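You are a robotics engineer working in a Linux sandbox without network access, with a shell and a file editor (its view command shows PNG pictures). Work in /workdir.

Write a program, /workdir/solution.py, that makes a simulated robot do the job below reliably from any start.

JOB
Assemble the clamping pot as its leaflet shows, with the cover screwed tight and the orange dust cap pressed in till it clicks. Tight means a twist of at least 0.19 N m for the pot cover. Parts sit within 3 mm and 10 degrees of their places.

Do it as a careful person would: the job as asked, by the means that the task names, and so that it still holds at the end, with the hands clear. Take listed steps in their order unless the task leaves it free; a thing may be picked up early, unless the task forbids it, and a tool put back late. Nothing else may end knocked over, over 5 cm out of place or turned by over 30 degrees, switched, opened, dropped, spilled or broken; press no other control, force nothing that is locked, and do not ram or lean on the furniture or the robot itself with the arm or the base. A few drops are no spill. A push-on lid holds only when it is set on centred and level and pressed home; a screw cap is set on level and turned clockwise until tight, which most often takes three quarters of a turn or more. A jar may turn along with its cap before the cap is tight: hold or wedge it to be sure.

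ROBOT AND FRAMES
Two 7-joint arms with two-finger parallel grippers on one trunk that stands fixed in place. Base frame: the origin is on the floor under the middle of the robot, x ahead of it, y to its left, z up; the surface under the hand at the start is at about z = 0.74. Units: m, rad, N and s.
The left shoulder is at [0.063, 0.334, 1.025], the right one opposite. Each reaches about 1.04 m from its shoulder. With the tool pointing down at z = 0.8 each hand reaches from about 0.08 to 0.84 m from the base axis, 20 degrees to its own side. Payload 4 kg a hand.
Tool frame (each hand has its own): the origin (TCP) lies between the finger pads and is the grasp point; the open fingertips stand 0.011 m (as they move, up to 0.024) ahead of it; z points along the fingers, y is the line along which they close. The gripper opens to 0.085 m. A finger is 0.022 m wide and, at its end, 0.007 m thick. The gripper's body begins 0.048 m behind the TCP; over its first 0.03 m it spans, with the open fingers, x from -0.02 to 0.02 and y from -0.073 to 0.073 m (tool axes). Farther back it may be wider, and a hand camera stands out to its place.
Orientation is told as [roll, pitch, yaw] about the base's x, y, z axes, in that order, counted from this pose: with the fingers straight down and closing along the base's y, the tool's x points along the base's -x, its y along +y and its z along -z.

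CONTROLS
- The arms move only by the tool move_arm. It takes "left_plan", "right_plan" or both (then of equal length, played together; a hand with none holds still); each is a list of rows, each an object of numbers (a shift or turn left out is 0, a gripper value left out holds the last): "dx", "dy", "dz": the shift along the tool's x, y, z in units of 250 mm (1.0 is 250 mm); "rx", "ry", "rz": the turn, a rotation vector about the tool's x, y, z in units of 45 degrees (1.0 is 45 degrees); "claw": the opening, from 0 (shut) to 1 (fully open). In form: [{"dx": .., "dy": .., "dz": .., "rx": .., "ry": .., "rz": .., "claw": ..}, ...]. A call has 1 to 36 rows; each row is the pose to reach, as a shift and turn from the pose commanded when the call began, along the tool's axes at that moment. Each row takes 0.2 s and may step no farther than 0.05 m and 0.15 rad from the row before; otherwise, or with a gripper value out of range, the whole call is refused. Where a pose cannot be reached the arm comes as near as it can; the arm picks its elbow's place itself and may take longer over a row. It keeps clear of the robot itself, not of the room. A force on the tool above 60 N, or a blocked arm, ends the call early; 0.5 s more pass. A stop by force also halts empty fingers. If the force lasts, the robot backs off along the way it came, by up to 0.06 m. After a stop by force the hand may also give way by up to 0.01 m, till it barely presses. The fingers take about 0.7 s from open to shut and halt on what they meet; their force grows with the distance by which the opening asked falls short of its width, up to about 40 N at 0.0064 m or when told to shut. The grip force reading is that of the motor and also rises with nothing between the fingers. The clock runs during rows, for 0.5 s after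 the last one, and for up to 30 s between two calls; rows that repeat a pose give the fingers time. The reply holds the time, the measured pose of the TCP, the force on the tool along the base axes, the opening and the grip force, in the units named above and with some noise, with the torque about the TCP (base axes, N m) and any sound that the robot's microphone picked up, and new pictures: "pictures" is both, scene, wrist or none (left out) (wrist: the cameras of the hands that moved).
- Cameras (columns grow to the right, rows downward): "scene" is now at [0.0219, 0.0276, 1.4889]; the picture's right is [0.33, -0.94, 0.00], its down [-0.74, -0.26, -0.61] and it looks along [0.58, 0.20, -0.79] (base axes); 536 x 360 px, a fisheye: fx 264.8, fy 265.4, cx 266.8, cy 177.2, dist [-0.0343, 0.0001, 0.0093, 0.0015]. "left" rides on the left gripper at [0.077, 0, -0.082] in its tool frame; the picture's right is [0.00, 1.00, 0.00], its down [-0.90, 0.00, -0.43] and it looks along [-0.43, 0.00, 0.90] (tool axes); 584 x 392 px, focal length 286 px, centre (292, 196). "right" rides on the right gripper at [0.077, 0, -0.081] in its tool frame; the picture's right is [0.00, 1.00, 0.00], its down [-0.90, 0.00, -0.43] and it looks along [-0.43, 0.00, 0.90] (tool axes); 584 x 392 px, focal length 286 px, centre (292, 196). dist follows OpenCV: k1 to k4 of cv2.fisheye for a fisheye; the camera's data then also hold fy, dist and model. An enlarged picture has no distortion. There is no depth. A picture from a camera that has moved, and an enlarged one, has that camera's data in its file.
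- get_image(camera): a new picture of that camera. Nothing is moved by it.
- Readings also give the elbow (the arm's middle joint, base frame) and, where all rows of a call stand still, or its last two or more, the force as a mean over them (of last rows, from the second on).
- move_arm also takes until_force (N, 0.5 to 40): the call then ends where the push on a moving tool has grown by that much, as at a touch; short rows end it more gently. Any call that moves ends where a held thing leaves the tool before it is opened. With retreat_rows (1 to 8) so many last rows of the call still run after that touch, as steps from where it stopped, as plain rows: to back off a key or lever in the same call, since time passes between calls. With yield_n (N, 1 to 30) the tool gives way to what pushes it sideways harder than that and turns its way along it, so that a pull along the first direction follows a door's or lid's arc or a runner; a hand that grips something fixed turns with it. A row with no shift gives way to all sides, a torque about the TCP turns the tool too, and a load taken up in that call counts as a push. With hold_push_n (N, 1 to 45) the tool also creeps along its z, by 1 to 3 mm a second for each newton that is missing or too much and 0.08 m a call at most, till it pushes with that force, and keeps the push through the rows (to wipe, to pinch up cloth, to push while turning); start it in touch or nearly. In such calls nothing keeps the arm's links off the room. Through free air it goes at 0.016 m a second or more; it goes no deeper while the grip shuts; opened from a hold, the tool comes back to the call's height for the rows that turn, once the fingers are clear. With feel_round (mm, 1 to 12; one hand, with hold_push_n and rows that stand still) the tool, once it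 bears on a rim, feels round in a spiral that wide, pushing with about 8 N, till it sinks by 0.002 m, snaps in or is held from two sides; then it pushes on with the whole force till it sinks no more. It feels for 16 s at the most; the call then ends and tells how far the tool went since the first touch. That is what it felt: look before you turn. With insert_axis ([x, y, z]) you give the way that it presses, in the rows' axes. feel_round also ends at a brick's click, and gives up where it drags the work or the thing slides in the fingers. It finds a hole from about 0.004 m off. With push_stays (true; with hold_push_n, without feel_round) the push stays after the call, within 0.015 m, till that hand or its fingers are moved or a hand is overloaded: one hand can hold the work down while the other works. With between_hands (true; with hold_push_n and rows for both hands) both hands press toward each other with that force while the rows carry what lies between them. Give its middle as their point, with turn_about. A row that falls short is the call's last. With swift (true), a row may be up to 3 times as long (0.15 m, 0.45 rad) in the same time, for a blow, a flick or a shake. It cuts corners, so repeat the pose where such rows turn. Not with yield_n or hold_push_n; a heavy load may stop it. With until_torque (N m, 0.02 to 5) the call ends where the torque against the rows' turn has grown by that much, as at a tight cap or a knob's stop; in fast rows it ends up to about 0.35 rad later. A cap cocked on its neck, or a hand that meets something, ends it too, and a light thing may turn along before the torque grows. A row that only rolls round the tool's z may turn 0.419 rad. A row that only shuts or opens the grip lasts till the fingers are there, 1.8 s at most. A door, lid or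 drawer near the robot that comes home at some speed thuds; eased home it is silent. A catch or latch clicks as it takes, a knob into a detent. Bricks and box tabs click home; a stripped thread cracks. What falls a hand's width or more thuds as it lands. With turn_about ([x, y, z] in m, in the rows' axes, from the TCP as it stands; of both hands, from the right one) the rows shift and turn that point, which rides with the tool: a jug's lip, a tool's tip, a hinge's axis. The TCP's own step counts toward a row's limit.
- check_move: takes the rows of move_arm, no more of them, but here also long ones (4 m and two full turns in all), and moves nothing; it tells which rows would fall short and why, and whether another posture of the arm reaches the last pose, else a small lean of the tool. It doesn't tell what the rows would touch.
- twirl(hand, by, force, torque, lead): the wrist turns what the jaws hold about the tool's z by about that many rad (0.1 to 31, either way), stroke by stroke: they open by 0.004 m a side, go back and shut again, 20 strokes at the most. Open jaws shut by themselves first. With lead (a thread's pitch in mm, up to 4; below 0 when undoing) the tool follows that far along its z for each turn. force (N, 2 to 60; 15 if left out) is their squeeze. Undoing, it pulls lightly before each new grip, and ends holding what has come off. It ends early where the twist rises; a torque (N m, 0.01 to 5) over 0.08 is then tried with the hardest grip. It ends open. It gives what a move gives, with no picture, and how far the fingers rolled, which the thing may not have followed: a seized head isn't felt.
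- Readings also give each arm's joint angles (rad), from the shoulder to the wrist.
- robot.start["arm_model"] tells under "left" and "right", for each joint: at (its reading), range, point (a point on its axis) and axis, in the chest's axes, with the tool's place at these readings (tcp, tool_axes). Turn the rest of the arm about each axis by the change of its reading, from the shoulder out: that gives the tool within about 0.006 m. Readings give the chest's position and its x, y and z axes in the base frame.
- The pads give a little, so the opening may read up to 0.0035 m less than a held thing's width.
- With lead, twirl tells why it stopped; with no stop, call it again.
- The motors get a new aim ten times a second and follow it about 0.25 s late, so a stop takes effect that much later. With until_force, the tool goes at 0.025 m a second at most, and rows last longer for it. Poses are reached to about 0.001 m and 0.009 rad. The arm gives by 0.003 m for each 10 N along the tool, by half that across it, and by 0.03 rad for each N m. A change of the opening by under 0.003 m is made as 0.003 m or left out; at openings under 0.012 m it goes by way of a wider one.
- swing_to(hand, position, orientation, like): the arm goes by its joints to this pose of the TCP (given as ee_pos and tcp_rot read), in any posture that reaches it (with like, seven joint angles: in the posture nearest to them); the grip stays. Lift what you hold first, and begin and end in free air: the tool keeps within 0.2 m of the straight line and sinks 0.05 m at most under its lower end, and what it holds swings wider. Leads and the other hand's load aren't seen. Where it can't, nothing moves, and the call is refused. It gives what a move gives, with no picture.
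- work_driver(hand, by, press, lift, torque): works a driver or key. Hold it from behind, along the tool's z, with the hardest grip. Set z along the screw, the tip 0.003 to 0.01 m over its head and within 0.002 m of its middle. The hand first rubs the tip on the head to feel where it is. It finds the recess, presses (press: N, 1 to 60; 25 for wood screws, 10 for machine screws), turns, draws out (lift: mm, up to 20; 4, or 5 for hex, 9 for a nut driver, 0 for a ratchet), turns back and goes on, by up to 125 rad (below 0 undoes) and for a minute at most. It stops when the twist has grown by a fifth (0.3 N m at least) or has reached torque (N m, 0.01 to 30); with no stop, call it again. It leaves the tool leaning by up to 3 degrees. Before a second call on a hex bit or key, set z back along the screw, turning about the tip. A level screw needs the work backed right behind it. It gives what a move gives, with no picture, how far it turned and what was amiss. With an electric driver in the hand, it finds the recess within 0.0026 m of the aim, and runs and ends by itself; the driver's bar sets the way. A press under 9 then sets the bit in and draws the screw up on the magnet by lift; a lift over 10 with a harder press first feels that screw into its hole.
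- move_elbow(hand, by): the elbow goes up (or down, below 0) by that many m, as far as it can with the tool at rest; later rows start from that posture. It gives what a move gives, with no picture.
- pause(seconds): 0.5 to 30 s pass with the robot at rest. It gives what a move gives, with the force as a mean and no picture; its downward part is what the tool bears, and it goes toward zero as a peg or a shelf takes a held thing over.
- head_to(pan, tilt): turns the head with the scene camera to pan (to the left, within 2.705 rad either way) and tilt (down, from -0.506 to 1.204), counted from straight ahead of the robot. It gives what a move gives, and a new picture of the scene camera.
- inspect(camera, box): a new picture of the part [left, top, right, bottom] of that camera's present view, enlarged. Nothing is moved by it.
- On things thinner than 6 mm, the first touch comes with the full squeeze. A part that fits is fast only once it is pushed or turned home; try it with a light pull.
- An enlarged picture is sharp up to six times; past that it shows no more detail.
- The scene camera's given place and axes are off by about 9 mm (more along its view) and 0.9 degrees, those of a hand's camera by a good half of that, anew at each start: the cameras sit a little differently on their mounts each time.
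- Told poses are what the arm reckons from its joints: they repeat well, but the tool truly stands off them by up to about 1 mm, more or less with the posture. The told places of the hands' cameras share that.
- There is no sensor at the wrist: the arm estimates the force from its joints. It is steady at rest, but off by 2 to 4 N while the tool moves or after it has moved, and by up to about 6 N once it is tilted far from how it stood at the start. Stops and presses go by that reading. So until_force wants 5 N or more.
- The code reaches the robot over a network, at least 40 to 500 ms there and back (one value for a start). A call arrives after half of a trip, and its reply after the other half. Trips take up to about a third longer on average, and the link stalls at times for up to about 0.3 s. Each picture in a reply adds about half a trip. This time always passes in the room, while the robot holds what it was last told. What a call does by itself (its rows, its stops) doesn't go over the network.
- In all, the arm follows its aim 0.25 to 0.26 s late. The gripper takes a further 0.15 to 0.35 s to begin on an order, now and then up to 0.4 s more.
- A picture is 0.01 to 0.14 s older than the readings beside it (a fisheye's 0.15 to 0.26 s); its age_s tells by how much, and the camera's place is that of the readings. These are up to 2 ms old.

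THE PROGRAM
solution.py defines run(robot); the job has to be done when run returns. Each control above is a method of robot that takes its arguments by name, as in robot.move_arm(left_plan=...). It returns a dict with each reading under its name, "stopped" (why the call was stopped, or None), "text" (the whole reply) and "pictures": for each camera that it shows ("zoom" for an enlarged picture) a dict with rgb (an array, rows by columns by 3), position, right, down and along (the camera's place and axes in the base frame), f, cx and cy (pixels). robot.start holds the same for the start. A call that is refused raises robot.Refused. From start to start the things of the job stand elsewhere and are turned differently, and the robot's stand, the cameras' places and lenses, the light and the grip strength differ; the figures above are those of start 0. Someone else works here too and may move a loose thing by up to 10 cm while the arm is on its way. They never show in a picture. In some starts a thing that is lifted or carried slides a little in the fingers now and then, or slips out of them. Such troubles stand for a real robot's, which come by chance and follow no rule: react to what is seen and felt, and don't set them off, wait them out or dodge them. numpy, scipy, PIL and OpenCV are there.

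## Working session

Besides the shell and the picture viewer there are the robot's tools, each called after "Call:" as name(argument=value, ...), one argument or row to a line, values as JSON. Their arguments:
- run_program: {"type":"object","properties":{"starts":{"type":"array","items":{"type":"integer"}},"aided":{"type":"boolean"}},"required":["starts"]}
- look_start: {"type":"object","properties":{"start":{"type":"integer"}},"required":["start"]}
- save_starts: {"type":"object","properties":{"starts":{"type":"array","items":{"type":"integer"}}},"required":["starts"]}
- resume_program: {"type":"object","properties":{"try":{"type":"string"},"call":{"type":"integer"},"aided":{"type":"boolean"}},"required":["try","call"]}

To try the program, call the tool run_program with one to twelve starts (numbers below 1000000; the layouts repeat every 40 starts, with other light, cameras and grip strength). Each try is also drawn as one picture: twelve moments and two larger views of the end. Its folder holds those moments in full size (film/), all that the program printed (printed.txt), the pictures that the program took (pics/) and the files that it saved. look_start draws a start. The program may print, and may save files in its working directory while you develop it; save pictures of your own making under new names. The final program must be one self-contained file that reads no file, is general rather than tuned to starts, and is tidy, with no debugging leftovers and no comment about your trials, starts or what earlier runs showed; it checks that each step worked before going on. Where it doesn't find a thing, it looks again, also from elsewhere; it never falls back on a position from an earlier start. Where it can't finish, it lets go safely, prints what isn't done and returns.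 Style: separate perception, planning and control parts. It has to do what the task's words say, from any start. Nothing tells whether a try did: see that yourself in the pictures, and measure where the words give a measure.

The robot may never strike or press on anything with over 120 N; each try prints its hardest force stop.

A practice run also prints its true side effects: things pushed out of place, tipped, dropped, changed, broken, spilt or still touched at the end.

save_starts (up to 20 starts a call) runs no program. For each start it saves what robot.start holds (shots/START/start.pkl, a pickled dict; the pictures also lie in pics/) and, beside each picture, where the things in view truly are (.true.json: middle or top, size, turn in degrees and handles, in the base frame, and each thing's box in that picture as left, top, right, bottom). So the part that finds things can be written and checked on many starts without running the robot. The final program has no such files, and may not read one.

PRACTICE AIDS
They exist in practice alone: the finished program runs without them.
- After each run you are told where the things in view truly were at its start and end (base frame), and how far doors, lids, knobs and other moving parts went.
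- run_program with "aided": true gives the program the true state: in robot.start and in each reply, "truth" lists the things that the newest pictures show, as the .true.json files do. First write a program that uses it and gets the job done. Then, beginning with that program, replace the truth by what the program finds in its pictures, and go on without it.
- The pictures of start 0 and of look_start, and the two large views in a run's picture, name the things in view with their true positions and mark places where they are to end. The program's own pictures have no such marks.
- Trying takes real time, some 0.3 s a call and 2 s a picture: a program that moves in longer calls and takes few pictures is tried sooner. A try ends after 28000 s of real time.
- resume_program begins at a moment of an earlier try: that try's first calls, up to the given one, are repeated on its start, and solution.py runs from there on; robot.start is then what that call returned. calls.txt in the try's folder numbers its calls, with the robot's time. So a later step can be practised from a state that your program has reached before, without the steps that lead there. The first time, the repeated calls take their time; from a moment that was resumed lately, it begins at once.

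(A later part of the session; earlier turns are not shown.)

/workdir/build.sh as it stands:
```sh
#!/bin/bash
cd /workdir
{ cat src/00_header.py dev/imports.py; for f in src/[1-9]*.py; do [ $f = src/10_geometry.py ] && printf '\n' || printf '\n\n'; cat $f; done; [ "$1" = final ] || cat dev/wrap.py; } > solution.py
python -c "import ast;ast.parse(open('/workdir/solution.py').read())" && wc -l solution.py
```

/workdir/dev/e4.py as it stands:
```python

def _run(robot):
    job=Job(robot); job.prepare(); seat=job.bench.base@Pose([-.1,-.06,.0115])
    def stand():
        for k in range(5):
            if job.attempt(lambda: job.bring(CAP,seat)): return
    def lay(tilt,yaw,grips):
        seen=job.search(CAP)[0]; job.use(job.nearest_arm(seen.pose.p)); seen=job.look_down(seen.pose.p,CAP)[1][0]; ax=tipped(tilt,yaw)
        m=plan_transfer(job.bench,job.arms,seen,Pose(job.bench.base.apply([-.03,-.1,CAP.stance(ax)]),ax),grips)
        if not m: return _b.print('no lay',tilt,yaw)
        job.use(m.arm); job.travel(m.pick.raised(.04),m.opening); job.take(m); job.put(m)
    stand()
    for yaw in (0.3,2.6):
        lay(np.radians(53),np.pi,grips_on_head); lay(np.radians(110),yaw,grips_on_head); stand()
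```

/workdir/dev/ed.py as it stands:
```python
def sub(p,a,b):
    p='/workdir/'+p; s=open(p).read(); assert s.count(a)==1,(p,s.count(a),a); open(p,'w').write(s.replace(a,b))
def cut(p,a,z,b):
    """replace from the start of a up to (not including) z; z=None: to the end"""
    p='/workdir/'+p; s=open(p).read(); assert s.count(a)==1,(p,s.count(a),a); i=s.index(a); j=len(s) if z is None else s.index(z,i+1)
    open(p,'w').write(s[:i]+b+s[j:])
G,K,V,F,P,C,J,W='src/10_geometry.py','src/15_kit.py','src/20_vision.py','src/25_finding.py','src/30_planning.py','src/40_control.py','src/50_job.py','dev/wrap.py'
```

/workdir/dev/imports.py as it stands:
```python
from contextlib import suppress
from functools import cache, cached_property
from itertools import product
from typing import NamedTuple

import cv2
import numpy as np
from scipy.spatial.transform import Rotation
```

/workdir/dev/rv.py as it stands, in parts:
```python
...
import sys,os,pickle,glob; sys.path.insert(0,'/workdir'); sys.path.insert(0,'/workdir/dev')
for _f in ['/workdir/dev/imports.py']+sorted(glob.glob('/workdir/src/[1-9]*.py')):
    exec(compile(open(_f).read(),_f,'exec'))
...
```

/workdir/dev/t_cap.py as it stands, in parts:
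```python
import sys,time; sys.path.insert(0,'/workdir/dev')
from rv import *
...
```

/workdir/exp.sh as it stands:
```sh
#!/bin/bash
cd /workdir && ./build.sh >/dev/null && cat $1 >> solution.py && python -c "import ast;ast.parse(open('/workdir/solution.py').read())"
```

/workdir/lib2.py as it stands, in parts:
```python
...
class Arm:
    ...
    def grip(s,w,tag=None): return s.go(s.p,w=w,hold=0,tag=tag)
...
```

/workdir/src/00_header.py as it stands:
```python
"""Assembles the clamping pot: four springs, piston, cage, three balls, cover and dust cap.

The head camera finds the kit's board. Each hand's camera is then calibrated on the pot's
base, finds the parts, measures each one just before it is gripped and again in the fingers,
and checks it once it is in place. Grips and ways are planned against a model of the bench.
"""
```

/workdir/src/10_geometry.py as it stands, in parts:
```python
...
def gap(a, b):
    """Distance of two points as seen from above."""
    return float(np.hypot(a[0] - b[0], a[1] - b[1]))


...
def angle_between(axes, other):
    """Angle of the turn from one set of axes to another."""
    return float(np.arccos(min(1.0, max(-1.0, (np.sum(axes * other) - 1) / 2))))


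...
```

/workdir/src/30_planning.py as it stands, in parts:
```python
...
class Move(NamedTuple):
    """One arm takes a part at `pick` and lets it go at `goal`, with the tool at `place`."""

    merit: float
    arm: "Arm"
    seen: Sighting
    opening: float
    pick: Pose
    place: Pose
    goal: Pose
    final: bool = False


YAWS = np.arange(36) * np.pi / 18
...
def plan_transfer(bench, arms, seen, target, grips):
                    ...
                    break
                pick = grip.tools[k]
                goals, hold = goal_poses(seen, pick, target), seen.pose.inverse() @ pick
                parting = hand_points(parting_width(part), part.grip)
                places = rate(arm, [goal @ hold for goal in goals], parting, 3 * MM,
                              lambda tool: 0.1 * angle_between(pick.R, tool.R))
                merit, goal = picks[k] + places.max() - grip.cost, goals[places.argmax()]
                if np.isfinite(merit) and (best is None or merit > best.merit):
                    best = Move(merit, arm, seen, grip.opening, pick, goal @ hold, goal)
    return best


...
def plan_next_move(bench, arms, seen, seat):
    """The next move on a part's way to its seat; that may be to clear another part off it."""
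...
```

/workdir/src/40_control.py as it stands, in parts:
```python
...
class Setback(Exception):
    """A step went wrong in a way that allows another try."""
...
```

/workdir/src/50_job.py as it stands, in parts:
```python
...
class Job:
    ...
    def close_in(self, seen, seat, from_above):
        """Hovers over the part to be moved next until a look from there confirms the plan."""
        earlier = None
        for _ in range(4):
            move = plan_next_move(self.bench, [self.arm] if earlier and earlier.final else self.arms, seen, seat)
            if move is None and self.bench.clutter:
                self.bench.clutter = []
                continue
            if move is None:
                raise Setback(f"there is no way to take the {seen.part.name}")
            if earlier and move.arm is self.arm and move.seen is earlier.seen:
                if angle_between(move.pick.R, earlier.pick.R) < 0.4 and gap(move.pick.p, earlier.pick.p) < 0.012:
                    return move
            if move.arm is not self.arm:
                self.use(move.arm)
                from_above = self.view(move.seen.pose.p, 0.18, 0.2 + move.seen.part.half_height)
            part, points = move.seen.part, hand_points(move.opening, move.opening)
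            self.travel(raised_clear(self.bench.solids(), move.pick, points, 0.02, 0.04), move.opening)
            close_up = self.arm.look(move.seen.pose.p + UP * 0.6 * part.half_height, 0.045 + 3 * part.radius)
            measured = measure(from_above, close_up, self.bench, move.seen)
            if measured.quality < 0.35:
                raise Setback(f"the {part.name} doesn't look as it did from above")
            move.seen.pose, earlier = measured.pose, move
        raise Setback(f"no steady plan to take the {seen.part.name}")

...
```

```bash
cd /workdir && for s in 35 28; do grep -v "home\|park\|feel\|>>" runs/032_start$s/log.txt | sed -n '8,70p' | cut -c1-180; echo; done
```

```text
  93.5 #35 board yaw 0.0008 offset [-0.3, -0.3, 0.0]
  98.9 #37   see dus[-198.5,-99.4,5.8]t53 q0.9
  98.9 #37   clutter [29, 34]
 117.1 #43   measure dust cap [-198.4, -99.5, 6.1] t54 y-6 d [0.1, -0.0, 0.3] q0.77 ERR[0.6, -0.5, 0.1] tilt53
 117.1 #43 MOVE dust cap right aside merit -2.0 open 37 pick [-198.2, -99.5, 30.6] t35 y-6 place [-129.4, -59.8, 38.3] t36 y30
 125.5 #47   fingers 0.0 -> 21.6
 130.6 #50   inhand d [0.1, 0.5, 0.0] rot 0.0 q0.69 ERR[0.7, 0.9, -0.2] tilt52 TRUEd[-0.9, 0.9, 0.5]
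 141.2 #56   fingers 32.0 -> 32.5
 147.5 #59   see dus[-130.3,-60.6,13.7]t53 q0.8
 151.6 #61   measure dust cap [-130.4, -60.4, 14.0] t54 y-20 d [-0.1, 0.1, 0.3] q0.77 ERR[0.6, 0.6, 0.0] tilt53
 151.6 #61 MOVE dust cap right aside merit -0.9 open 37 pick [-144.3, -68.4, 36.7] t11 y30 place [-126.9, -51.9, 37.8] t43 y70
 163.9 #68   fingers 0.0 -> 21.6
 169.6 #71   inhand d [-0.0, 0.2, 0.0] rot 0.0 q0.71 ERR[0.3, 0.7, 0.2] tilt1 TRUEd[-0.5, 0.2, 0.7]
 175.0 #74   fingers 32.0 -> 32.5
 182.7 #77   see dus[-130.5,-60.7,11.7] q1.0
 186.7 #79   measure dust cap [-130.5, -60.5, 11.5] t0 y-0 d [0.0, 0.2, -0.2] q0.90 ERR[-0.5, -0.5, 0.5] tilt0
 186.7 #79 MOVE dust cap right final merit -0.0 open 37 pick [-130.5, -60.5, 37.8] t0 y20 place [-100.0, -60.1, 37.8] t0 y20
 197.8 #86   fingers 0.0 -> 21.6
 201.5 #89   inhand d [-0.3, 0.5, -0.0] rot 0.0 q0.76 ERR[-1.1, -0.3, -1.4] tilt1 TRUEd[0.8, 0.6, -1.4]
 209.4 #94   fingers 32.0 -> 32.5
 215.3 #97   see dus[-99.7,-59.5,11.9] q1.0
 233.4 #105   fingers 0.0 -> 21.6
 240.3 #108   inhand d [0.3, -0.0, 0.0] rot 0.0 q0.73 ERR[0.4, -0.3, 0.0] tilt53 TRUEd[-0.1, -0.3, -0.0]
 259.1 #118   fingers 32.0 -> 32.5
 264.2 #121   see dus[-29.4,-99.2,13.8]t53 q0.9
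 267.5 #123   see dus[-29.1,-99.1,13.9]t53 q0.9
 272.1 #125   measure dust cap [-29.1, -99.0, 14.2] t54 y-1 d [0.0, 0.1, 0.2] q0.69 ERR[-0.1, 0.0, 0.2] tilt53
 272.1 #125 MOVE dust cap right aside merit -1.2 open 37 pick [-45.2, -98.5, 36.8] t11 y-2 place [-104.7, 193.1, 37.8] t43 y-52
 286.2 #132   fingers 0.0 -> 21.6
 293.2 #135   inhand d [0.0, -0.3, 0.0] rot 0.0 q0.75 ERR[0.1, -0.3, -0.0] tilt1 TRUEd[-0.2, -0.5, 0.2]
 301.2 #140   fingers 32.0 -> 32.5
 309.9 #143   see dus[-110.3,200.1,12.1] q1.0
 313.9 #145   measure dust cap [-110.3, 200.1, 11.5] t0 y0 d [-0.0, 0.1, -0.6] q0.95 ERR[-0.3, 0.1, 0.5] tilt0
 313.9 #145 MOVE dust cap right final merit -0.0 open 37 pick [-110.3, 200.1, 37.8] t0 y40 place [-100.0, -60.1, 37.8] t0 y40
 325.0 #152   fingers 0.0 -> 21.6
 330.5 #155   inhand d [-0.4, 0.2, -0.0] rot 0.0 q0.75 ERR[-0.7, -0.1, 0.0] tilt1 TRUEd[0.2, 0.6, -0.0]
 340.3 #161   fingers 32.0 -> 32.5
 345.9 #164   see dus[-99,-60.4,12] q1.0
 348.9 #166   see dus[-99.1,-60.3,11.8] q1.0
 351.8 #168   see dus[-99,-60.2,11.8] q1.0
 355.7 #170   measure dust cap [-99.0, -60.0, 11.5] t0 y-0 d [-0.0, 0.2, -0.3] q0.90 ERR[-0.0, -0.0, 0.5] tilt0
 355.7 #170 MOVE dust cap right final merit -0.0 open 37 pick [-99.0, -60.0, 37.8] t0 y20 place [-100.0, -60.1, 37.8] t0 y20
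 363.4 #174   fingers 0.0 -> 21.6
 366.8 #177   inhand d [-0.0, 0.0, 0.0] rot 0.0 q0.76 ERR[-0.1, 0.1, 0.2] tilt0 TRUEd[0.0, 0.1, 0.2]
 376.5 #183   fingers 32.0 -> 32.5
 378.8 #184 end cpu 16

 101.0 #35 board yaw 0.0006 offset [0.1, 1.2, 0.0]
 106.9 #37   see dus[-190.7,-143.4,5.9]t21 q0.9
 111.7 #39   measure dust cap [-191.0, -143.4, 6.3] t20 y-0 d [-0.3, 0.0, 0.3] q0.85 ERR[-0.0, -0.4, 0.3] tilt23
 111.7 #39 MOVE dust cap left final merit -0.6 open 37 pick [-200.2, -143.7, 30.9] t20 y-71 place [-100.0, -60.1, 37.8] t0 y-60
 125.6 #46   fingers 0.0 -> 22.0
 130.5 #49   inhand d [0.8, 0.2, 0.0] rot 0.0 q0.60 ERR[0.0, -1.3, 0.8] tilt3 TRUEd[-0.3, -0.4, 0.8]
 139.6 #53   fingers 32.0 -> 31.6
 153.7 #58   see dus[-98.9,-59.2,12] q1.0
 172.4 #66   fingers 0.0 -> 22.0
 178.0 #69   inhand d [0.5, -0.3, 0.0] rot 0.0 q0.76 ERR[0.7, 0.2, 0.3] tilt53 TRUEd[-0.2, -0.0, 0.2]
 189.7 #75   fingers 32.0 -> 32.4
 195.9 #78   see dus[-21.2,-84.9,13.9]t53 q0.8
 211.4 #83   fingers 0.0 -> 22.0
 219.0 #86   inhand d [-0.4, -0.2, -0.0] rot 0.0 q0.57 ERR[-0.8, -0.0, 0.7] tilt109 TRUEd[0.4, 0.0, 0.6]
 228.2 #91   fingers 32.0 -> 31.6
 243.2 #96   see dus[-28.6,-102,13.8]t69 q0.8
 260.2 #102   measure dust cap [-28.9, -102.0, 13.3] t69 y-130 d [-0.3, 0.1, -0.5] q0.80 ERR[-0.9, 0.0, -0.7] tilt110
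 278.7 #108   measure dust cap [-28.5, -102.0, 14.1] t69 y-106 d [0.5, -0.0, 0.8] q0.76 ERR[-0.5, -0.0, 0.1] tilt110
 296.3 #114   measure dust cap [-28.9, -101.9, 13.4] t70 y-92 d [-0.4, 0.1, -0.8] q0.80 ERR[-0.9, 0.1, -0.6] tilt110
 314.9 #120   measure dust cap [-28.6, -102.1, 13.7] t70 y-92 d [0.3, -0.2, 0.3] q0.83 ERR[-0.6, -0.1, -0.3] tilt110
 314.9 #120    ! no steady plan to take the dust cap q [0.68, 0.98, 0.02, 1.01, -0.09, 1.18, -1.01] at [535.0, -76.0, 818.0]
 331.0 #125   see dus[-28.8,-101.9,13.7]t69 q0.8
 349.3 #131   measure dust cap [-28.5, -102.2, 13.5] t69 y-107 d [0.3, -0.3, -0.2] q0.74 ERR[-0.5, -0.2, -0.5] tilt110
 367.4 #137   measure dust cap [-28.8, -101.8, 13.6] t69 y-93 d [-0.3, 0.4, 0.0] q0.76 ERR[-0.8, 0.2, -0.4] tilt110
 386.2 #143   measure dust cap [-28.6, -102.0, 13.9] t69 y-106 d [0.2, -0.2, 0.4] q0.76 ERR[-0.6, -0.0, -0.1] tilt110
 403.9 #149   measure dust cap [-28.8, -101.9, 13.5] t69 y-130 d [-0.2, 0.2, -0.4] q0.75 ERR[-0.8, 0.1, -0.5] tilt110
 403.9 #149    ! no steady plan to take the dust cap q [0.42, 1.09, -0.13, 0.89, 0.08, 1.56, -0.14] at [539.0, -74.0, 815.0]
 419.6 #154   see dus[-28.6,-102.1,13.7]t69 q0.7
 437.1 #160   measure dust cap [-28.8, -101.9, 13.6] t69 y-130 d [-0.2, 0.2, -0.1] q0.78 ERR[-0.8, 0.1, -0.4] tilt110
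 455.8 #166   measure dust cap [-28.7, -102.1, 13.6] t69 y-106 d [0.1, -0.2, -0.1] q0.77 ERR[-0.7, -0.1, -0.4] tilt110
 473.2 #172   measure dust cap [-28.8, -101.8, 13.9] t69 y-92 d [-0.1, 0.3, 0.3] q0.76 ERR[-0.8, 0.2, -0.1] tilt110
 491.9 #178   measure dust cap [-28.5, -102.0, 14.0] t69 y-106 d [0.3, -0.2, 0.1] q0.76 ERR[-0.5, 0.0, -0.0] tilt110
 491.9 #178    ! no steady plan to take the dust cap q [0.67, 0.99, 0.01, 1.02, -0.09, 1.18, -1.01] at [536.0, -76.0, 818.0]
 508.2 #183   see dus[-28.8,-102.1,13.8]t69 q0.8
 526.2 #189   measure dust cap [-28.8, -102.1, 13.8] t69 y-106 d [-0.0, -0.0, 0.1] q0.77 ERR[-0.8, -0.1, -0.2] tilt110
 543.7 #195   measure dust cap [-28.9, -101.8, 13.7] t69 y-130 d [-0.1, 0.3, -0.1] q0.76 ERR[-0.9, 0.2, -0.3] tilt110
 562.4 #201   measure dust cap [-28.6, -102.0, 13.8] t69 y-106 d [0.3, -0.2, 0.1] q0.77 ERR[-0.6, -0.0, -0.2] tilt110
 579.9 #207   measure dust cap [-28.9, -101.9, 13.2] t70 y-130 d [-0.3, 0.1, -0.6] q0.78 ERR[-0.9, 0.1, -0.8] tilt110
 579.9 #207    ! no steady plan to take the dust cap q [0.42, 1.08, -0.13, 0.89, 0.07, 1.56, -0.14] at [539.0, -74.0, 815.0]
 583.0 #208 Traceback (most recent call last):
  File "solution.py", line 2034, in run
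    try: _run(_Robot(robot))
         ~~~~^^^^^^^^^^^^^^^
  File "solution.py", line 2051, in _run
    lay(np.radians(53),np.pi,grips_on_head); lay(np.radians(110),yaw,grips_on_head); stand()
                                                                                     ~~~~~^^
  File "solution.py", line 2043, in stand
    if job.attempt(lambda: job.bring(CAP,seat)): return
       ~~~~~~~~~~~^^^^^^^^^^^^^^^^^^^^^^^^^^^^^
  File "solution.py", line 1837, in attempt
    raise Unfinished(reason)
<run_path>.Unfinished: no steady plan to take the dust cap

 583.0 #208 end cpu 24
```

```bash
cd /workdir && cat > /tmp/p7.py <<'EOF'
import sys; sys.path.insert(0,'/workdir/dev')
from ed import *
sub(P,'''    goal: Pose
    final: bool = False
''','''    goal: Pose
    replan: Callable
    final: bool = False
''')
sub(P,'''    """One arm takes a part at `pick` and lets it go at `goal`, with the tool at `place`."""''',
'''    """One arm takes a part at `pick` and lets it go at `goal`, with the tool at `place`.

    `replan` gives the same errand anew for that arm, once the part has been measured better.
    """''')
sub(P,'''                    best = Move(merit, arm, seen, grip.opening, pick, goal @ hold, goal)''','''                    replan = partial(plan_transfer, bench, [arm], seen, target, grips)
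                    best = Move(merit, arm, seen, grip.opening, pick, goal @ hold, goal, replan)''')
sub('dev/imports.py','cached_property','cached_property, partial')
sub('dev/imports.py','import NamedTuple','import Callable, NamedTuple')
cut(J,'''        earlier = None
''','''            if move.arm is not self.arm:''','''        move = None
        for _ in range(4):
            move = move or plan_next_move(self.bench, self.arms, seen, seat)
            if move is None and self.bench.clutter:
                self.bench.clutter = []
                continue
            if move is None:
                raise Setback(f"there is no way to take the {seen.part.name}")
''')
sub(J,'''            move.seen.pose, earlier = measured.pose, move
''','''            move.seen.pose = measured.pose
            earlier, move = move, move.replan()
            move = move and move._replace(final=earlier.final)
            if move and angle_between(move.pick.R, earlier.pick.R) < 0.4 and gap(move.pick.p, earlier.pick.p) < 0.012:
                return move
''')
EOF
python /tmp/p7.py; ./exp.sh dev/e4.py
```

```text
(no output)
```

Call:
run_program(
  starts=[28,24],
  aided=true,
)

```text
start 28: the program ran to its end; ended at 425 s after 185 calls; force stops 0; side effects: none; picture: runs/033_start28/film.png
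truly, at the start (base frame, m): die spring middle [0.677, 0.139, 0.751], turned -165.0 degrees; die spring middle [0.625, 0.26, 0.759], turned 154.0 degrees; die spring middle [0.49, 0.304, 0.759], turned 168.0 degrees; die spring middle [0.511, 0.25, 0.759], turned -77.0 degrees; pot piston middle [0.562, 0.389, 0.748], turned 151.0 degrees; ball cage middle [0.46, 0.165, 0.753], turned -70.0 degrees; steel ball middle [0.593, 0.33, 0.754], turned 6.0 degrees; steel ball middle [0.522, 0.245, 0.754], turned 1.0 degrees; steel ball middle [0.513, 0.105, 0.754], turned 157.0 degrees; pot cover middle [0.458, -0.19, 0.783], turned -35.0 degrees; dust cap middle [0.359, -0.123, 0.754], turned 38.0 degrees; clamping pot base middle [0.55, 0.02, 0.772], turned -90.0 degrees; pot kit board middle [0.52, 0.02, 0.75], turned -90.0 degrees; leaflet middle [0.806, -0.117, 0.873], turned -91.0 degrees; sliding jaw middle [0.61, 0.528, 0.751], turned 92.0 degrees; fixed jaw middle [0.61, 0.592, 0.751], turned 92.0 degrees
truly, at the end (base frame, m): die spring middle [0.677, 0.139, 0.751], turned -165.0 degrees; die spring middle [0.625, 0.26, 0.759], turned 154.0 degrees; die spring middle [0.49, 0.304, 0.759], turned 168.0 degrees; die spring middle [0.511, 0.25, 0.759], turned -77.0 degrees; pot piston middle [0.562, 0.389, 0.748], turned 151.0 degrees; ball cage middle [0.46, 0.165, 0.753], turned -70.0 degrees; steel ball middle [0.593, 0.33, 0.754], turned 6.0 degrees; steel ball middle [0.522, 0.245, 0.754], turned 1.0 degrees; steel ball middle [0.513, 0.105, 0.754], turned 157.0 degrees; pot cover middle [0.458, -0.19, 0.783], turned -35.0 degrees; dust cap middle [0.45, -0.04, 0.759], turned 131.0 degrees; pot kit board middle [0.52, 0.02, 0.75], turned -90.0 degrees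; clamping pot base middle [0.55, 0.02, 0.772], turned -90.0 degrees; leaflet middle [0.806, -0.117, 0.873], turned -91.0 degrees; fixed jaw middle [0.61, 0.592, 0.751], turned 92.0 degrees; sliding jaw middle [0.61, 0.528, 0.751], turned 92.0 degrees
no lay 0.9250245035569946 3.141592653589793
no lay 1.9198621771937625 0.3
clean

start 24: the program ran to its end; ended at 346 s after 179 calls; force stops 0; side effects: none; picture: runs/033_start24/film.png
truly, at the start (base frame, m): die spring middle [0.589, 0.293, 0.759], turned 122.0 degrees; die spring middle [0.474, 0.294, 0.759], turned 51.0 degrees; die spring middle [0.645, 0.168, 0.759], turned -149.0 degrees; die spring middle [0.666, 0.11, 0.759], turned -173.0 degrees; pot piston middle [0.414, 0.259, 0.756], turned -22.0 degrees; ball cage middle [0.411, 0.165, 0.753], turned -89.0 degrees; steel ball middle [0.593, 0.187, 0.766], turned 123.0 degrees; steel ball middle [0.614, 0.331, 0.746], turned 96.0 degrees; steel ball middle [0.463, 0.126, 0.754], turned 150.0 degrees; pot cover middle [0.59, -0.199, 0.783], turned -90.0 degrees; dust cap middle [0.616, -0.299, 0.759], turned -25.0 degrees; clamping pot base middle [0.55, -0.03, 0.772], turned -90.0 degrees; pot kit board middle [0.52, -0.03, 0.75], turned -90.0 degrees; leaflet middle [0.843, -0.157, 0.873], turned -100.0 degrees; sliding jaw middle [0.61, 0.478, 0.751], turned 92.0 degrees; fixed jaw middle [0.61, 0.542, 0.751], turned 92.0 degrees
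truly, at the end (base frame, m): die spring middle [0.589, 0.293, 0.759], turned 123.0 degrees; die spring middle [0.474, 0.294, 0.759], turned 51.0 degrees; die spring middle [0.645, 0.168, 0.759], turned -149.0 degrees; die spring middle [0.666, 0.11, 0.759], turned -173.0 degrees; pot piston middle [0.414, 0.259, 0.756], turned -22.0 degrees; ball cage middle [0.411, 0.165, 0.753], turned -89.0 degrees; steel ball middle [0.593, 0.187, 0.766], turned 123.0 degrees; steel ball middle [0.614, 0.331, 0.746], turned 96.0 degrees; steel ball middle [0.463, 0.126, 0.754], turned 151.0 degrees; pot cover middle [0.59, -0.199, 0.783], turned -90.0 degrees; dust cap middle [0.451, -0.09, 0.759], turned -47.0 degrees; pot kit board middle [0.52, -0.03, 0.75], turned -90.0 degrees; clamping pot base middle [0.55, -0.03, 0.772], turned -90.0 degrees; leaflet middle [0.843, -0.157, 0.873], turned -100.0 degrees; fixed jaw middle [0.61, 0.542, 0.751], turned 92.0 degrees; sliding jaw middle [0.61, 0.478, 0.751], turned 92.0 degrees
no lay 1.9198621771937625 0.3
no lay 1.9198621771937625 2.6
clean
```

```bash
cd /workdir; ls; cat build.sh; wc -l src/*; cat dev/wrap.py
```

```text
build.sh
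cal_r0.pkl
dev
dist.py
exp.sh
fit1.py
fitlib.py
lib2.py
lib_explore.py
logm.py
mont.py
pics
runs
shots
solution.py
src
start0
v
#!/bin/bash
cd /workdir
{ cat src/00_header.py dev/imports.py; for f in src/[1-9]*.py; do [ $f = src/10_geometry.py ] && printf '\n' || printf '\n\n'; cat $f; done; [ "$1" = final ] || cat dev/wrap.py; } > solution.py
python -c "import ast;ast.parse(open('/workdir/solution.py').read())" && wc -l solution.py
    7 src/00_header.py
  107 src/10_geometry.py
  186 src/15_kit.py
  249 src/20_vision.py
  399 src/25_finding.py
  406 src/30_planning.py
  144 src/40_control.py
  442 src/50_job.py
 1940 total


# ---- development logging
import builtins as _b, pickle as _pk, traceback as _tb, time as _time
_LOG=open('log.txt','w'); _VIEWS=[]; _STATE={'job':None,'n':0,'set':[]}
def _say(*a):
    j=_STATE['job']; t=max(x.reading['clock'] for x in j.arms) if j else 0
    _b.print('%6.1f #%d'%(t,_STATE['n']),*a,file=_LOG,flush=True)
def print(*a):
    _say('>>',*a)
    if not str(a[0]).startswith('Done'): _STATE['set'].append(str(a[0])[:110])
def _r(x,n=1): return np.round(np.array(x,float)*1000,n).tolist()
def _ps(p,rel=True):
    b=_STATE['job'].bench.base.p if rel else 0
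    return '%s t%.0f y%.0f'%(_r(p.p-b),np.degrees(p.tilt),np.degrees(p.yaw))
def _hook(owner,name,after):
    f=getattr(owner,name) if owner else globals()[name]
    def g(*a,**k):
        r=f(*a,**k)
        try: after(r,*a,**k)
        except Exception: _say('LOGFAIL',_tb.format_exc())
        return r
    setattr(owner,name,g) if owner else globals().__setitem__(name,g)
class _Robot:
    def __init__(s,r): s.r=r; s.start=r.start; s.Refused=r.Refused
    def __getattr__(s,n):
        def g(**k):
            _STATE['n']+=1; o=getattr(s.r,n)(**k)
            if n=='inspect': _STATE['truth']=o.get('truth')
            h=[l for l in o['text'].split('\n') if l.startswith(('heard','fingers rolled')) or 'since the first' in l]
            if h or (o.get('stopped') and 'force on the tool changed' not in o['stopped']): _say('   ',n,(o.get('stopped') or '')[:110],h,o.get('heard',''))
            return o
        return g
def _look(v,arm,point,field):
    _VIEWS.append(dict(n=_STATE['n'],jpg=cv2.imencode('.png',v.rgb.clip(0,255).astype(np.uint8))[1],cam=(v.camera.p,v.camera.R),focal=v.focal,middle=v.middle,side=arm.side,tool=(arm.pose.p,arm.pose.R),width=arm.width,truth=_STATE.get('truth'),items=[])); v.rec=_VIEWS[-1]
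_NAMES={SPRING:'die spring',PISTON:'pot piston',CAGE:'ball cage',BALL:'steel ball',COVER:'pot cover',CAP:'dust cap'}
def _true(v,part,pose):
    T=v.rec['truth'] or []; c=[t for t in T if t['name']==_NAMES[part]]
    if not c or 'B' not in _STATE: return ''
    off=np.r_[(_STATE['B']-_STATE['job'].bench.base.p)[:2],0]; t=min(c,key=lambda t:np.linalg.norm(t['centre']-pose.p))
    return 'ERR%s tilt%s'%(_r(pose.p+off-t['centre']),t['tilt'])
def _item(v,part,pose): v.rec['items'].append((part.name,pose.p,pose.R))
_hook(Arm,'look',_look)
def _upd(r,bench,v,level=0):
    for s in r: _item(v,s.part,s.pose)
    _say('  see',' '.join('%s%s%s q%.1f'%(s.part.name[:3],_r(s.pose.p-bench.base.p,0 if len(r)>5 else 1),'t%.0f'%np.degrees(s.pose.tilt) if s.pose.tilt>.05 else '',s.quality) for s in r).replace('.0,',',').replace('.0]',']').replace(', ',','))
_hook(Bench,'update',_upd)
_hook(None,'calibrate',lambda r,V,P:_say('cal',len(V),_r(r[0].p),_r(Rotation.from_matrix(r[0].R).as_rotvec()),_ps(r[1],0),'yaw %.4f q%.2f'%(r[1].yaw,r[2])))
def _meas(r,a,b,bench,seen): _item(b,r.part,r.pose); _say('  measure',r.part.name,_ps(r.pose),'d',_r(r.pose.p-seen.pose.p),'q%.2f'%r.quality,_true(b,r.part,r.pose))
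_hook(None,'measure',_meas)
def _slip(v,part,tool,held):
    T=v.rec['truth'] or []; c=[t for t in T if t['name']==_NAMES[part]]; v.rec['held']=(part.name,held.p,held.R)
    if not c or 'B' not in _STATE: return ''
    off=np.r_[(_STATE['B']-_STATE['job'].bench.base.p)[:2],0]; p=(tool@held).p; t=min(c,key=lambda t:np.linalg.norm(t['centre']-p))
    return 'TRUEd%s'%_r(tool.local(t['centre']-off)-held.p)
def _hand(r,v,part,tool,held): _item(v,part,tool@r[0]); _say('  inhand d',_r(r[0].p-held.p),'rot %.1f'%np.degrees(angle_between(r[0].R,held.R)),'q%.2f'%r[1],_true(v,part,tool@r[0]),_slip(v,part,tool,held))
_hook(None,'measure_in_hand',_hand)
_hook(None,'find_tucked_ball',lambda r,v,b,p:_say('  tucked',r and (_ps(r.pose),round(r.quality,2),_true(v,BALL,r.pose))))
_hook(None,'find_clutter',lambda r,v,b,s:r and _say('  clutter',[round(float(x.aside(s.pose.p))*1000) for x in r]))
_hook(Job,'close_in',lambda m,*a:_say('MOVE',m.seen.part.name,m.arm.side,'final' if m.final else 'aside','merit %.1f open %.0f'%(m.merit,m.opening*1000),'pick',_ps(m.pick),'place',_ps(m.place)))
_hook(Arm,'feel_to',lambda r,arm,z,step,force:_say('  feel',r,'dz %.1f'%((arm.pose.p[2]-z)*1000),'dxy',_r((arm.pose.p-arm.aim.p)[:2]),'F',np.round(arm.read('ft_force')).tolist()))
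_hook(Arm,'home_in',lambda r,arm,g:np.linalg.norm(arm.pose.p-g.p)>.0004 and _say('  home',_r(arm.pose.p-g.p),'%.3f'%angle_between(arm.pose.R,g.R)))
_hook(Arm,'set_fingers',lambda r,arm,w:_say('  fingers %.1f -> %.1f'%(w*1000,arm.width*1000)))
_hook(Arm,'park',lambda r,arm:_say('park',arm.side,np.round(arm.read('joint angles'),2).tolist()))
_hook(Job,'empty_seats',lambda r,*a:_say('  empty',len(r)))
_hook(Job,'prepare',lambda r,j:_say('board yaw %.4f'%j.bench.base.yaw,'offset',_r(j.arms[1].offset)))
_hook(None,'height_over',lambda r,v,part,seat:_say('  height',r and round(r*1000,1),_true(v,part,seat)))
_init=Job.__init__
def _ini(s,r): _init(s,r); _STATE['job']=s
Job.__init__=_ini
_Set=Setback.__init__
def _seti(s,*a):
    _Set(s,*a); j=_STATE['job']; _say('   !',a[0],'q',np.round(j.arm.read('joint angles'),2).tolist(),'at',_r(j.arm.pose.p,0))
Setback.__init__=_seti
_run=run
def run(robot):
    for t in robot.start.get('truth',[]):
        if t['name']=='clamping pot base': _STATE['B']=np.array(t['centre'])
    try: _run(_Robot(robot))
    except Exception: _say(_tb.format_exc()); _STATE['set'].append('CRASH '+_tb.format_exc()[-300:])
    _pk.dump(_VIEWS,open('views.pkl','wb')); _say('end cpu %.0f'%_time.process_time())
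    _b.print('; '.join(_STATE['set'])[-500:] or 'clean')
```

```bash
cd /workdir; cat src/00_header.py src/10_geometry.py src/15_kit.py
```

```text
"""Assembles the clamping pot: four springs, piston, cage, three balls, cover and dust cap.

The head camera finds the kit's board. Each hand's camera is then calibrated on the pot's
base, finds the parts, measures each one just before it is gripped and again in the fingers,
and checks it once it is in place. Grips and ways are planned against a model of the bench.
"""

# ======================================================================================
# Geometry
# ======================================================================================

UP = np.array([0.0, 0.0, 1.0])
POINTING_DOWN = np.diag([-1.0, 1.0, -1.0])


def turn(vector):
    """Rotation matrix of a rotation vector."""
    return cv2.Rodrigues(np.array(vector, float))[0]


def wrap(angle, period=2 * np.pi):
    return (angle + period / 2) % period - period / 2


def unit(vector):
    return np.asarray(vector, float) / (np.linalg.norm(vector, axis=-1, keepdims=True) + 1e-12)


def heading(angle):
    return np.array([np.cos(angle), np.sin(angle), 0.0])


def bearing(vector):
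    return float(np.arctan2(vector[1], vector[0]))


def gap(a, b):
    """Distance of two points as seen from above."""
    return float(np.hypot(a[0] - b[0], a[1] - b[1]))


def cross(a, b):
    return np.array([a[1] * b[2] - a[2] * b[1], a[2] * b[0] - a[0] * b[2], a[0] * b[1] - a[1] * b[0]])


def arc_between(a, b):
    """Rotation vector of the shortest turn from direction a to direction b."""
    across = cross(a, b)
    return unit(across) * np.arctan2(np.linalg.norm(across), np.dot(a, b))


def angle_between(axes, other):
    """Angle of the turn from one set of axes to another."""
    return float(np.arccos(min(1.0, max(-1.0, (np.sum(axes * other) - 1) / 2))))


def attitude(yaw, pitch=0.0):
    """Tool axes; the camera looks towards `yaw`, and a positive pitch lifts its side."""
    return turn([0, 0, yaw]) @ turn([0, pitch, 0]) @ POINTING_DOWN


def tipped(tilt, yaw):
    """Axes whose z leans from the vertical towards `yaw`."""
    return turn(tilt * heading(yaw + np.pi / 2))


def lean_and_yaw(axes):
    """Splits tool axes into a lean from the vertical (rotation vector) and a yaw."""
    lean = arc_between(-UP, axes[:, 2])
    return lean, bearing((turn(-lean) @ axes @ POINTING_DOWN)[:, 0])


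class Pose:
    """A rigid placement: origin p and axes R."""

    def __init__(self, p=(0.0, 0.0, 0.0), R=None):
        self.p = np.array(p, float)
        self.R = np.eye(3) if R is None else np.array(R, float)

    def __matmul__(self, other):
        return Pose(self.p + self.R @ other.p, self.R @ other.R)

    def inverse(self):
        return Pose(-self.R.T @ self.p, self.R.T)

    def apply(self, points):
        return np.asarray(points, float) @ self.R.T + self.p

    def local(self, points):
        return (np.asarray(points, float) - self.p) @ self.R

    def shifted(self, by):
        return Pose(self.p + by, self.R)

    def raised(self, by):
        return self.shifted(UP * by)

    def at_height(self, z):
        return self.raised(z - self.p[2])

    @property
    def axis(self):
        return self.R[:, 2]

    @property
    def yaw(self):
        return bearing(self.R[:, 0])

    @property
    def tilt(self):
        """Angle between the z axis and the vertical, whichever way it points."""
        return float(np.arccos(min(1.0, abs(self.R[2, 2]))))


# ======================================================================================
# The kit: shapes and measures
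# ======================================================================================

MM = 0.001
TABLE_TOP = 0.740
BOARD_TOP = TABLE_TOP + 8 * MM
LEAFLET_WIDTH, LEAFLET_HEIGHT = 0.43, 0.265


class Prism(NamedTuple):
    """An upright box with rounded corners; with no half sides it is a cylinder."""

    low: float
    high: float
    radius: float = 0.0
    half: tuple = (0.0, 0.0)
    at: tuple = (0.0, 0.0)
    yaw: float = 0.0

    def aside(self, points):
        """Signed distance of points from the prism as seen from above."""
        x, y = points[..., 0] - self.at[0], points[..., 1] - self.at[1]
        cos, sin = np.cos(self.yaw), np.sin(self.yaw)
        u, v = abs(cos * x + sin * y) - self.half[0], abs(cos * y - sin * x) - self.half[1]
        outside = np.hypot(np.maximum(u, 0), np.maximum(v, 0))
        return outside + np.minimum(np.maximum(u, v), 0) - self.radius

    def holds(self, points, depth):
        z = points[..., 2]
        return (self.aside(points) < -depth) & (z > self.low + depth) & (z < self.high - depth)

    def placed(self, pose):
        """An upright prism round this one, once it is moved to the pose (exact if that is level)."""
        ends = pose.apply([[*self.at, self.low], [*self.at, self.high]])
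        sag = self.radius * np.sin(pose.tilt)
        heights = ends[:, 2].min() - sag, ends[:, 2].max() + sag
        middle = tuple(ends[:, :2].mean(0))
        if pose.tilt < 0.01:
            return Prism(*heights, self.radius, self.half, middle, self.yaw + pose.yaw)
        rounding = self.radius * np.cos(pose.tilt)
        half = gap(*ends) / 2, self.radius - rounding
        return Prism(*heights, rounding, half, middle, bearing(pose.axis))


def cylinder(radius, low, high, at=(0, 0)):
    """A cylinder from measures in mm."""
    return Prism(low * MM, high * MM, radius * MM, at=(at[0] * MM, at[1] * MM))


def box(half, low, high, at=(0, 0)):
    """A box from measures in mm."""
    return Prism(low * MM, high * MM, 0.0, (half[0] * MM, half[1] * MM), (at[0] * MM, at[1] * MM))


def circle(radius, z, at=(0, 0)):
    """Points and tangents along a circular edge, from measures in mm."""
    angles = np.linspace(0, 2 * np.pi, 24 + int(1.4 * radius), endpoint=False)
    outward = np.stack([np.cos(angles), np.sin(angles), 0 * angles], axis=1)
    return np.stack([(radius * outward + [*at, z]) * MM, np.cross(UP, outward)])


def rectangle(half, z, at=(0, 0), per_side=16):
    """Points and tangents along the edges of a level rectangle, from measures in mm."""
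    corners = np.array([(1, 1, 0), (-1, 1, 0), (-1, -1, 0), (1, -1, 0)]) * [*half, 0] + [*at, z]
    sides = [np.linspace(corners[k - 1], corners[k], per_side, endpoint=False) * MM for k in range(4)]
    return np.hstack([np.stack([side, unit(np.gradient(side, axis=0))]) for side in sides])


class Shape:
    """A solid body, the hollows in it, and the sharp edges that a camera can find on it."""

    def __init__(self, body, edges, hollows=()):
        self.body, self.edges, self.hollows = body, np.hstack(edges), hollows

    def edges_from(self, eye, up):
        return self.edges

    def outline(self, pose, eye):
        """Points and tangents of the edges that can be seen from `eye`, in the shape's axes."""
        eye = pose.local(eye)
        edges = self.edges_from(eye, UP @ pose.R)
        steps = np.array([1, 2, 4, 7, 10, 14, 19, 25, 35]) * MM
        sight = edges[0] + steps[:, None, None] * unit(eye - edges[0])
        hidden = np.any([prism.holds(sight, 0.15 * MM) for prism in self.body], axis=(0, 1))
        return edges[:, ~hidden]


class Part(Shape):
    """A loose, round part. Its origin is its middle and its z axis is its axis.

    `grip` is its width where it is held (mm). `tips` gives the heights (mm) at which the
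    fingertips may stand on it, each with a cost for how poorly they then hold.
    """

    def __init__(self, name, body, edges, grip, tips, hollows=()):
        super().__init__(body, edges, hollows)
        self.name, self.grip, self.tips = name, grip * MM, tips
        self.radius = max(prism.radius for prism in body)
        self.half_height = max(prism.high for prism in body)
        self.small = self.radius < 10 * MM
        self.ledge = max((prism.high for prism in body if prism.radius > self.grip / 2 + MM), default=-self.half_height)
        self.rims = [np.vstack([circle(prism.radius / MM, z / MM)[0] for z in prism[:2]]) for prism in body]
        self.surface = np.vstack(self.rims)

    def stance(self, axes):
        """The height of the middle over a level support, for the part turned like this."""
        return -float((self.surface @ axes[2]).min())


class Ball(Part):
    """A mirror ball. Its edges are its contour and the image of the horizon on it."""

    def edges_from(self, eye, up):
        sight = unit(eye)
        ring = self.edges[0] / self.radius
        contour = ring @ turn(arc_between(UP, sight)).T
        horizon = unit(sight + ring @ turn(arc_between(UP, up)).T - 0.15 * up)
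        loops = [np.stack([loop, np.roll(loop, 1, 0) - np.roll(loop, -1, 0)]) for loop in (contour, horizon)]
        return np.hstack(loops) * self.radius

    def outline(self, pose, eye):
        return self.edges_from(pose.local(eye), UP @ pose.R)


CORNERS = np.array([(1, 1), (-1, 1), (-1, -1), (1, -1)])
SPRING_POCKETS = 15 * CORNERS
BALL_POCKETS = [20.1 * heading(k * 2 * np.pi / 3)[:2] for k in range(3)]
PINS = 44 * CORNERS[1::2]
RACKS = [((17, 87.5), (45, 212.5)), ((13, 65), (-5, 215)), ((20, 20), (-85, -150))]

# The base and the board share their origin: the middle of the base's underside.
BASE = Shape(
    body=[box((55, 55), 0, 11.5), cylinder(33, 11, 21), cylinder(31.4, 11, 22), cylinder(7.5, 22, 46.5),
          cylinder(6, 22, 48)],
    edges=[rectangle((55, 55), 0.3), rectangle((55.1, 55.1), 11.2), circle(31.4, 22.2), circle(6, 48),
           *(circle(7, 21.9, at) for at in SPRING_POCKETS), *(circle(3, 11.4, at) for at in PINS)],
    hollows=[cylinder(7, 13, 22, at) for at in SPRING_POCKETS],
)
BOARD_SLAB = box((149, 339), -8, 0, (-30, 0))
BOARD = Shape(
    body=[BOARD_SLAB, *(box(half, 0, 12, at) for half, at in RACKS)],
    edges=[rectangle(half, 11.9, at) for half, at in RACKS],
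    hollows=[*(cylinder(7, 4, 12, (45, 145 + 45 * k)) for k in range(4)),
             *(cylinder(6, 8, 12, (-5, 170 + 45 * k)) for k in range(3)), cylinder(10.6, 4, 12, (-85, -150))],
)

SPRING = Part(
    "spring", [cylinder(6, -11, 11)],
    [circle(5.95, 9.5), circle(5.95, -9.5), circle(5.2, 11), circle(5.2, -11)],
    grip=12, tips={2.5: 0, 4.5: 1.5, 6.5: 4},
)
PISTON = Part(
    "piston", [cylinder(28.3, -8.5, 2.4), cylinder(11.2, 2, 7.5), cylinder(10.2, 2, 8.5)],
    [circle(28.35, 2.5), circle(8.25, 8.5), circle(10.25, 8.6), circle(11.3, 3)],
    grip=56, tips={-6: 0, -4: 1.2, -2.5: 3},
)
CAGE = Part(
    "cage", [cylinder(28.8, -5.5, 4.9), cylinder(28.3, -5.5, 5.5)],
    [circle(28.4, 5.5), circle(11.9, 5.5), *(circle(6.8, 5.5, at) for at in BALL_POCKETS)],
    grip=58, tips={-3: 0, -0.5: 1.2, 1.5: 3}, hollows=[cylinder(6.8, -1.5, 5.5, at) for at in BALL_POCKETS],
)
BALL = Ball("ball", [cylinder(6, -6, 6)], [circle(6, 0)], grip=12, tips={-3: 0, -2: 2, -4.5: 1})
COVER = Part(
    "cover", [cylinder(38, -35, 19), cylinder(36, -35, 21), cylinder(24.9, 21, 35)],
    [circle(10.2, 35.2), circle(24.9, 35.2), circle(36.1, 21.2), circle(38.1, 18.8)],
    grip=51.5, tips={23.5: 0, 26: 1.5},
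)
CAP = Part(
    "dust cap", [cylinder(8.7, -11.5, 0), cylinder(10, -9.7, 11.5), cylinder(11, -1, 10.5), cylinder(15, -3, -0.5)],
    [circle(10, 12), circle(11, 10.5), circle(15, -0.4), circle(15.15, -2.8), circle(10, -9.7)],
    grip=22, tips={2: 0, 4: 1.5},
)
# The angles from upright at which a part rests once it has fallen over.
FALLEN_TILTS = {SPRING: [np.radians(90)], CAP: [np.radians(53), np.radians(110)]}

# Where the middles of the parts belong (m): in the base's axes, the balls in the cage's.
SPRING_SEATS = [Pose(np.r_[at, 24] * MM) for at in SPRING_POCKETS]
PISTON_SEAT = Pose([0, 0, 43.5 * MM])
CAGE_SEAT = Pose([0, 0, 51.5 * MM])
BALL_SEATS = [Pose(np.r_[at, 4.5] * MM) for at in BALL_POCKETS]
COVER_SET_ON = Pose([0, 0, 52 * MM])
COVER_SEAT = Pose([0, 0, 47 * MM])
CAP_SET_IN = Pose([0, 0, 87 * MM])
CAP_SEAT = Pose([0, 0, 85.5 * MM])
THREAD_PITCH_MM = 1.5
```

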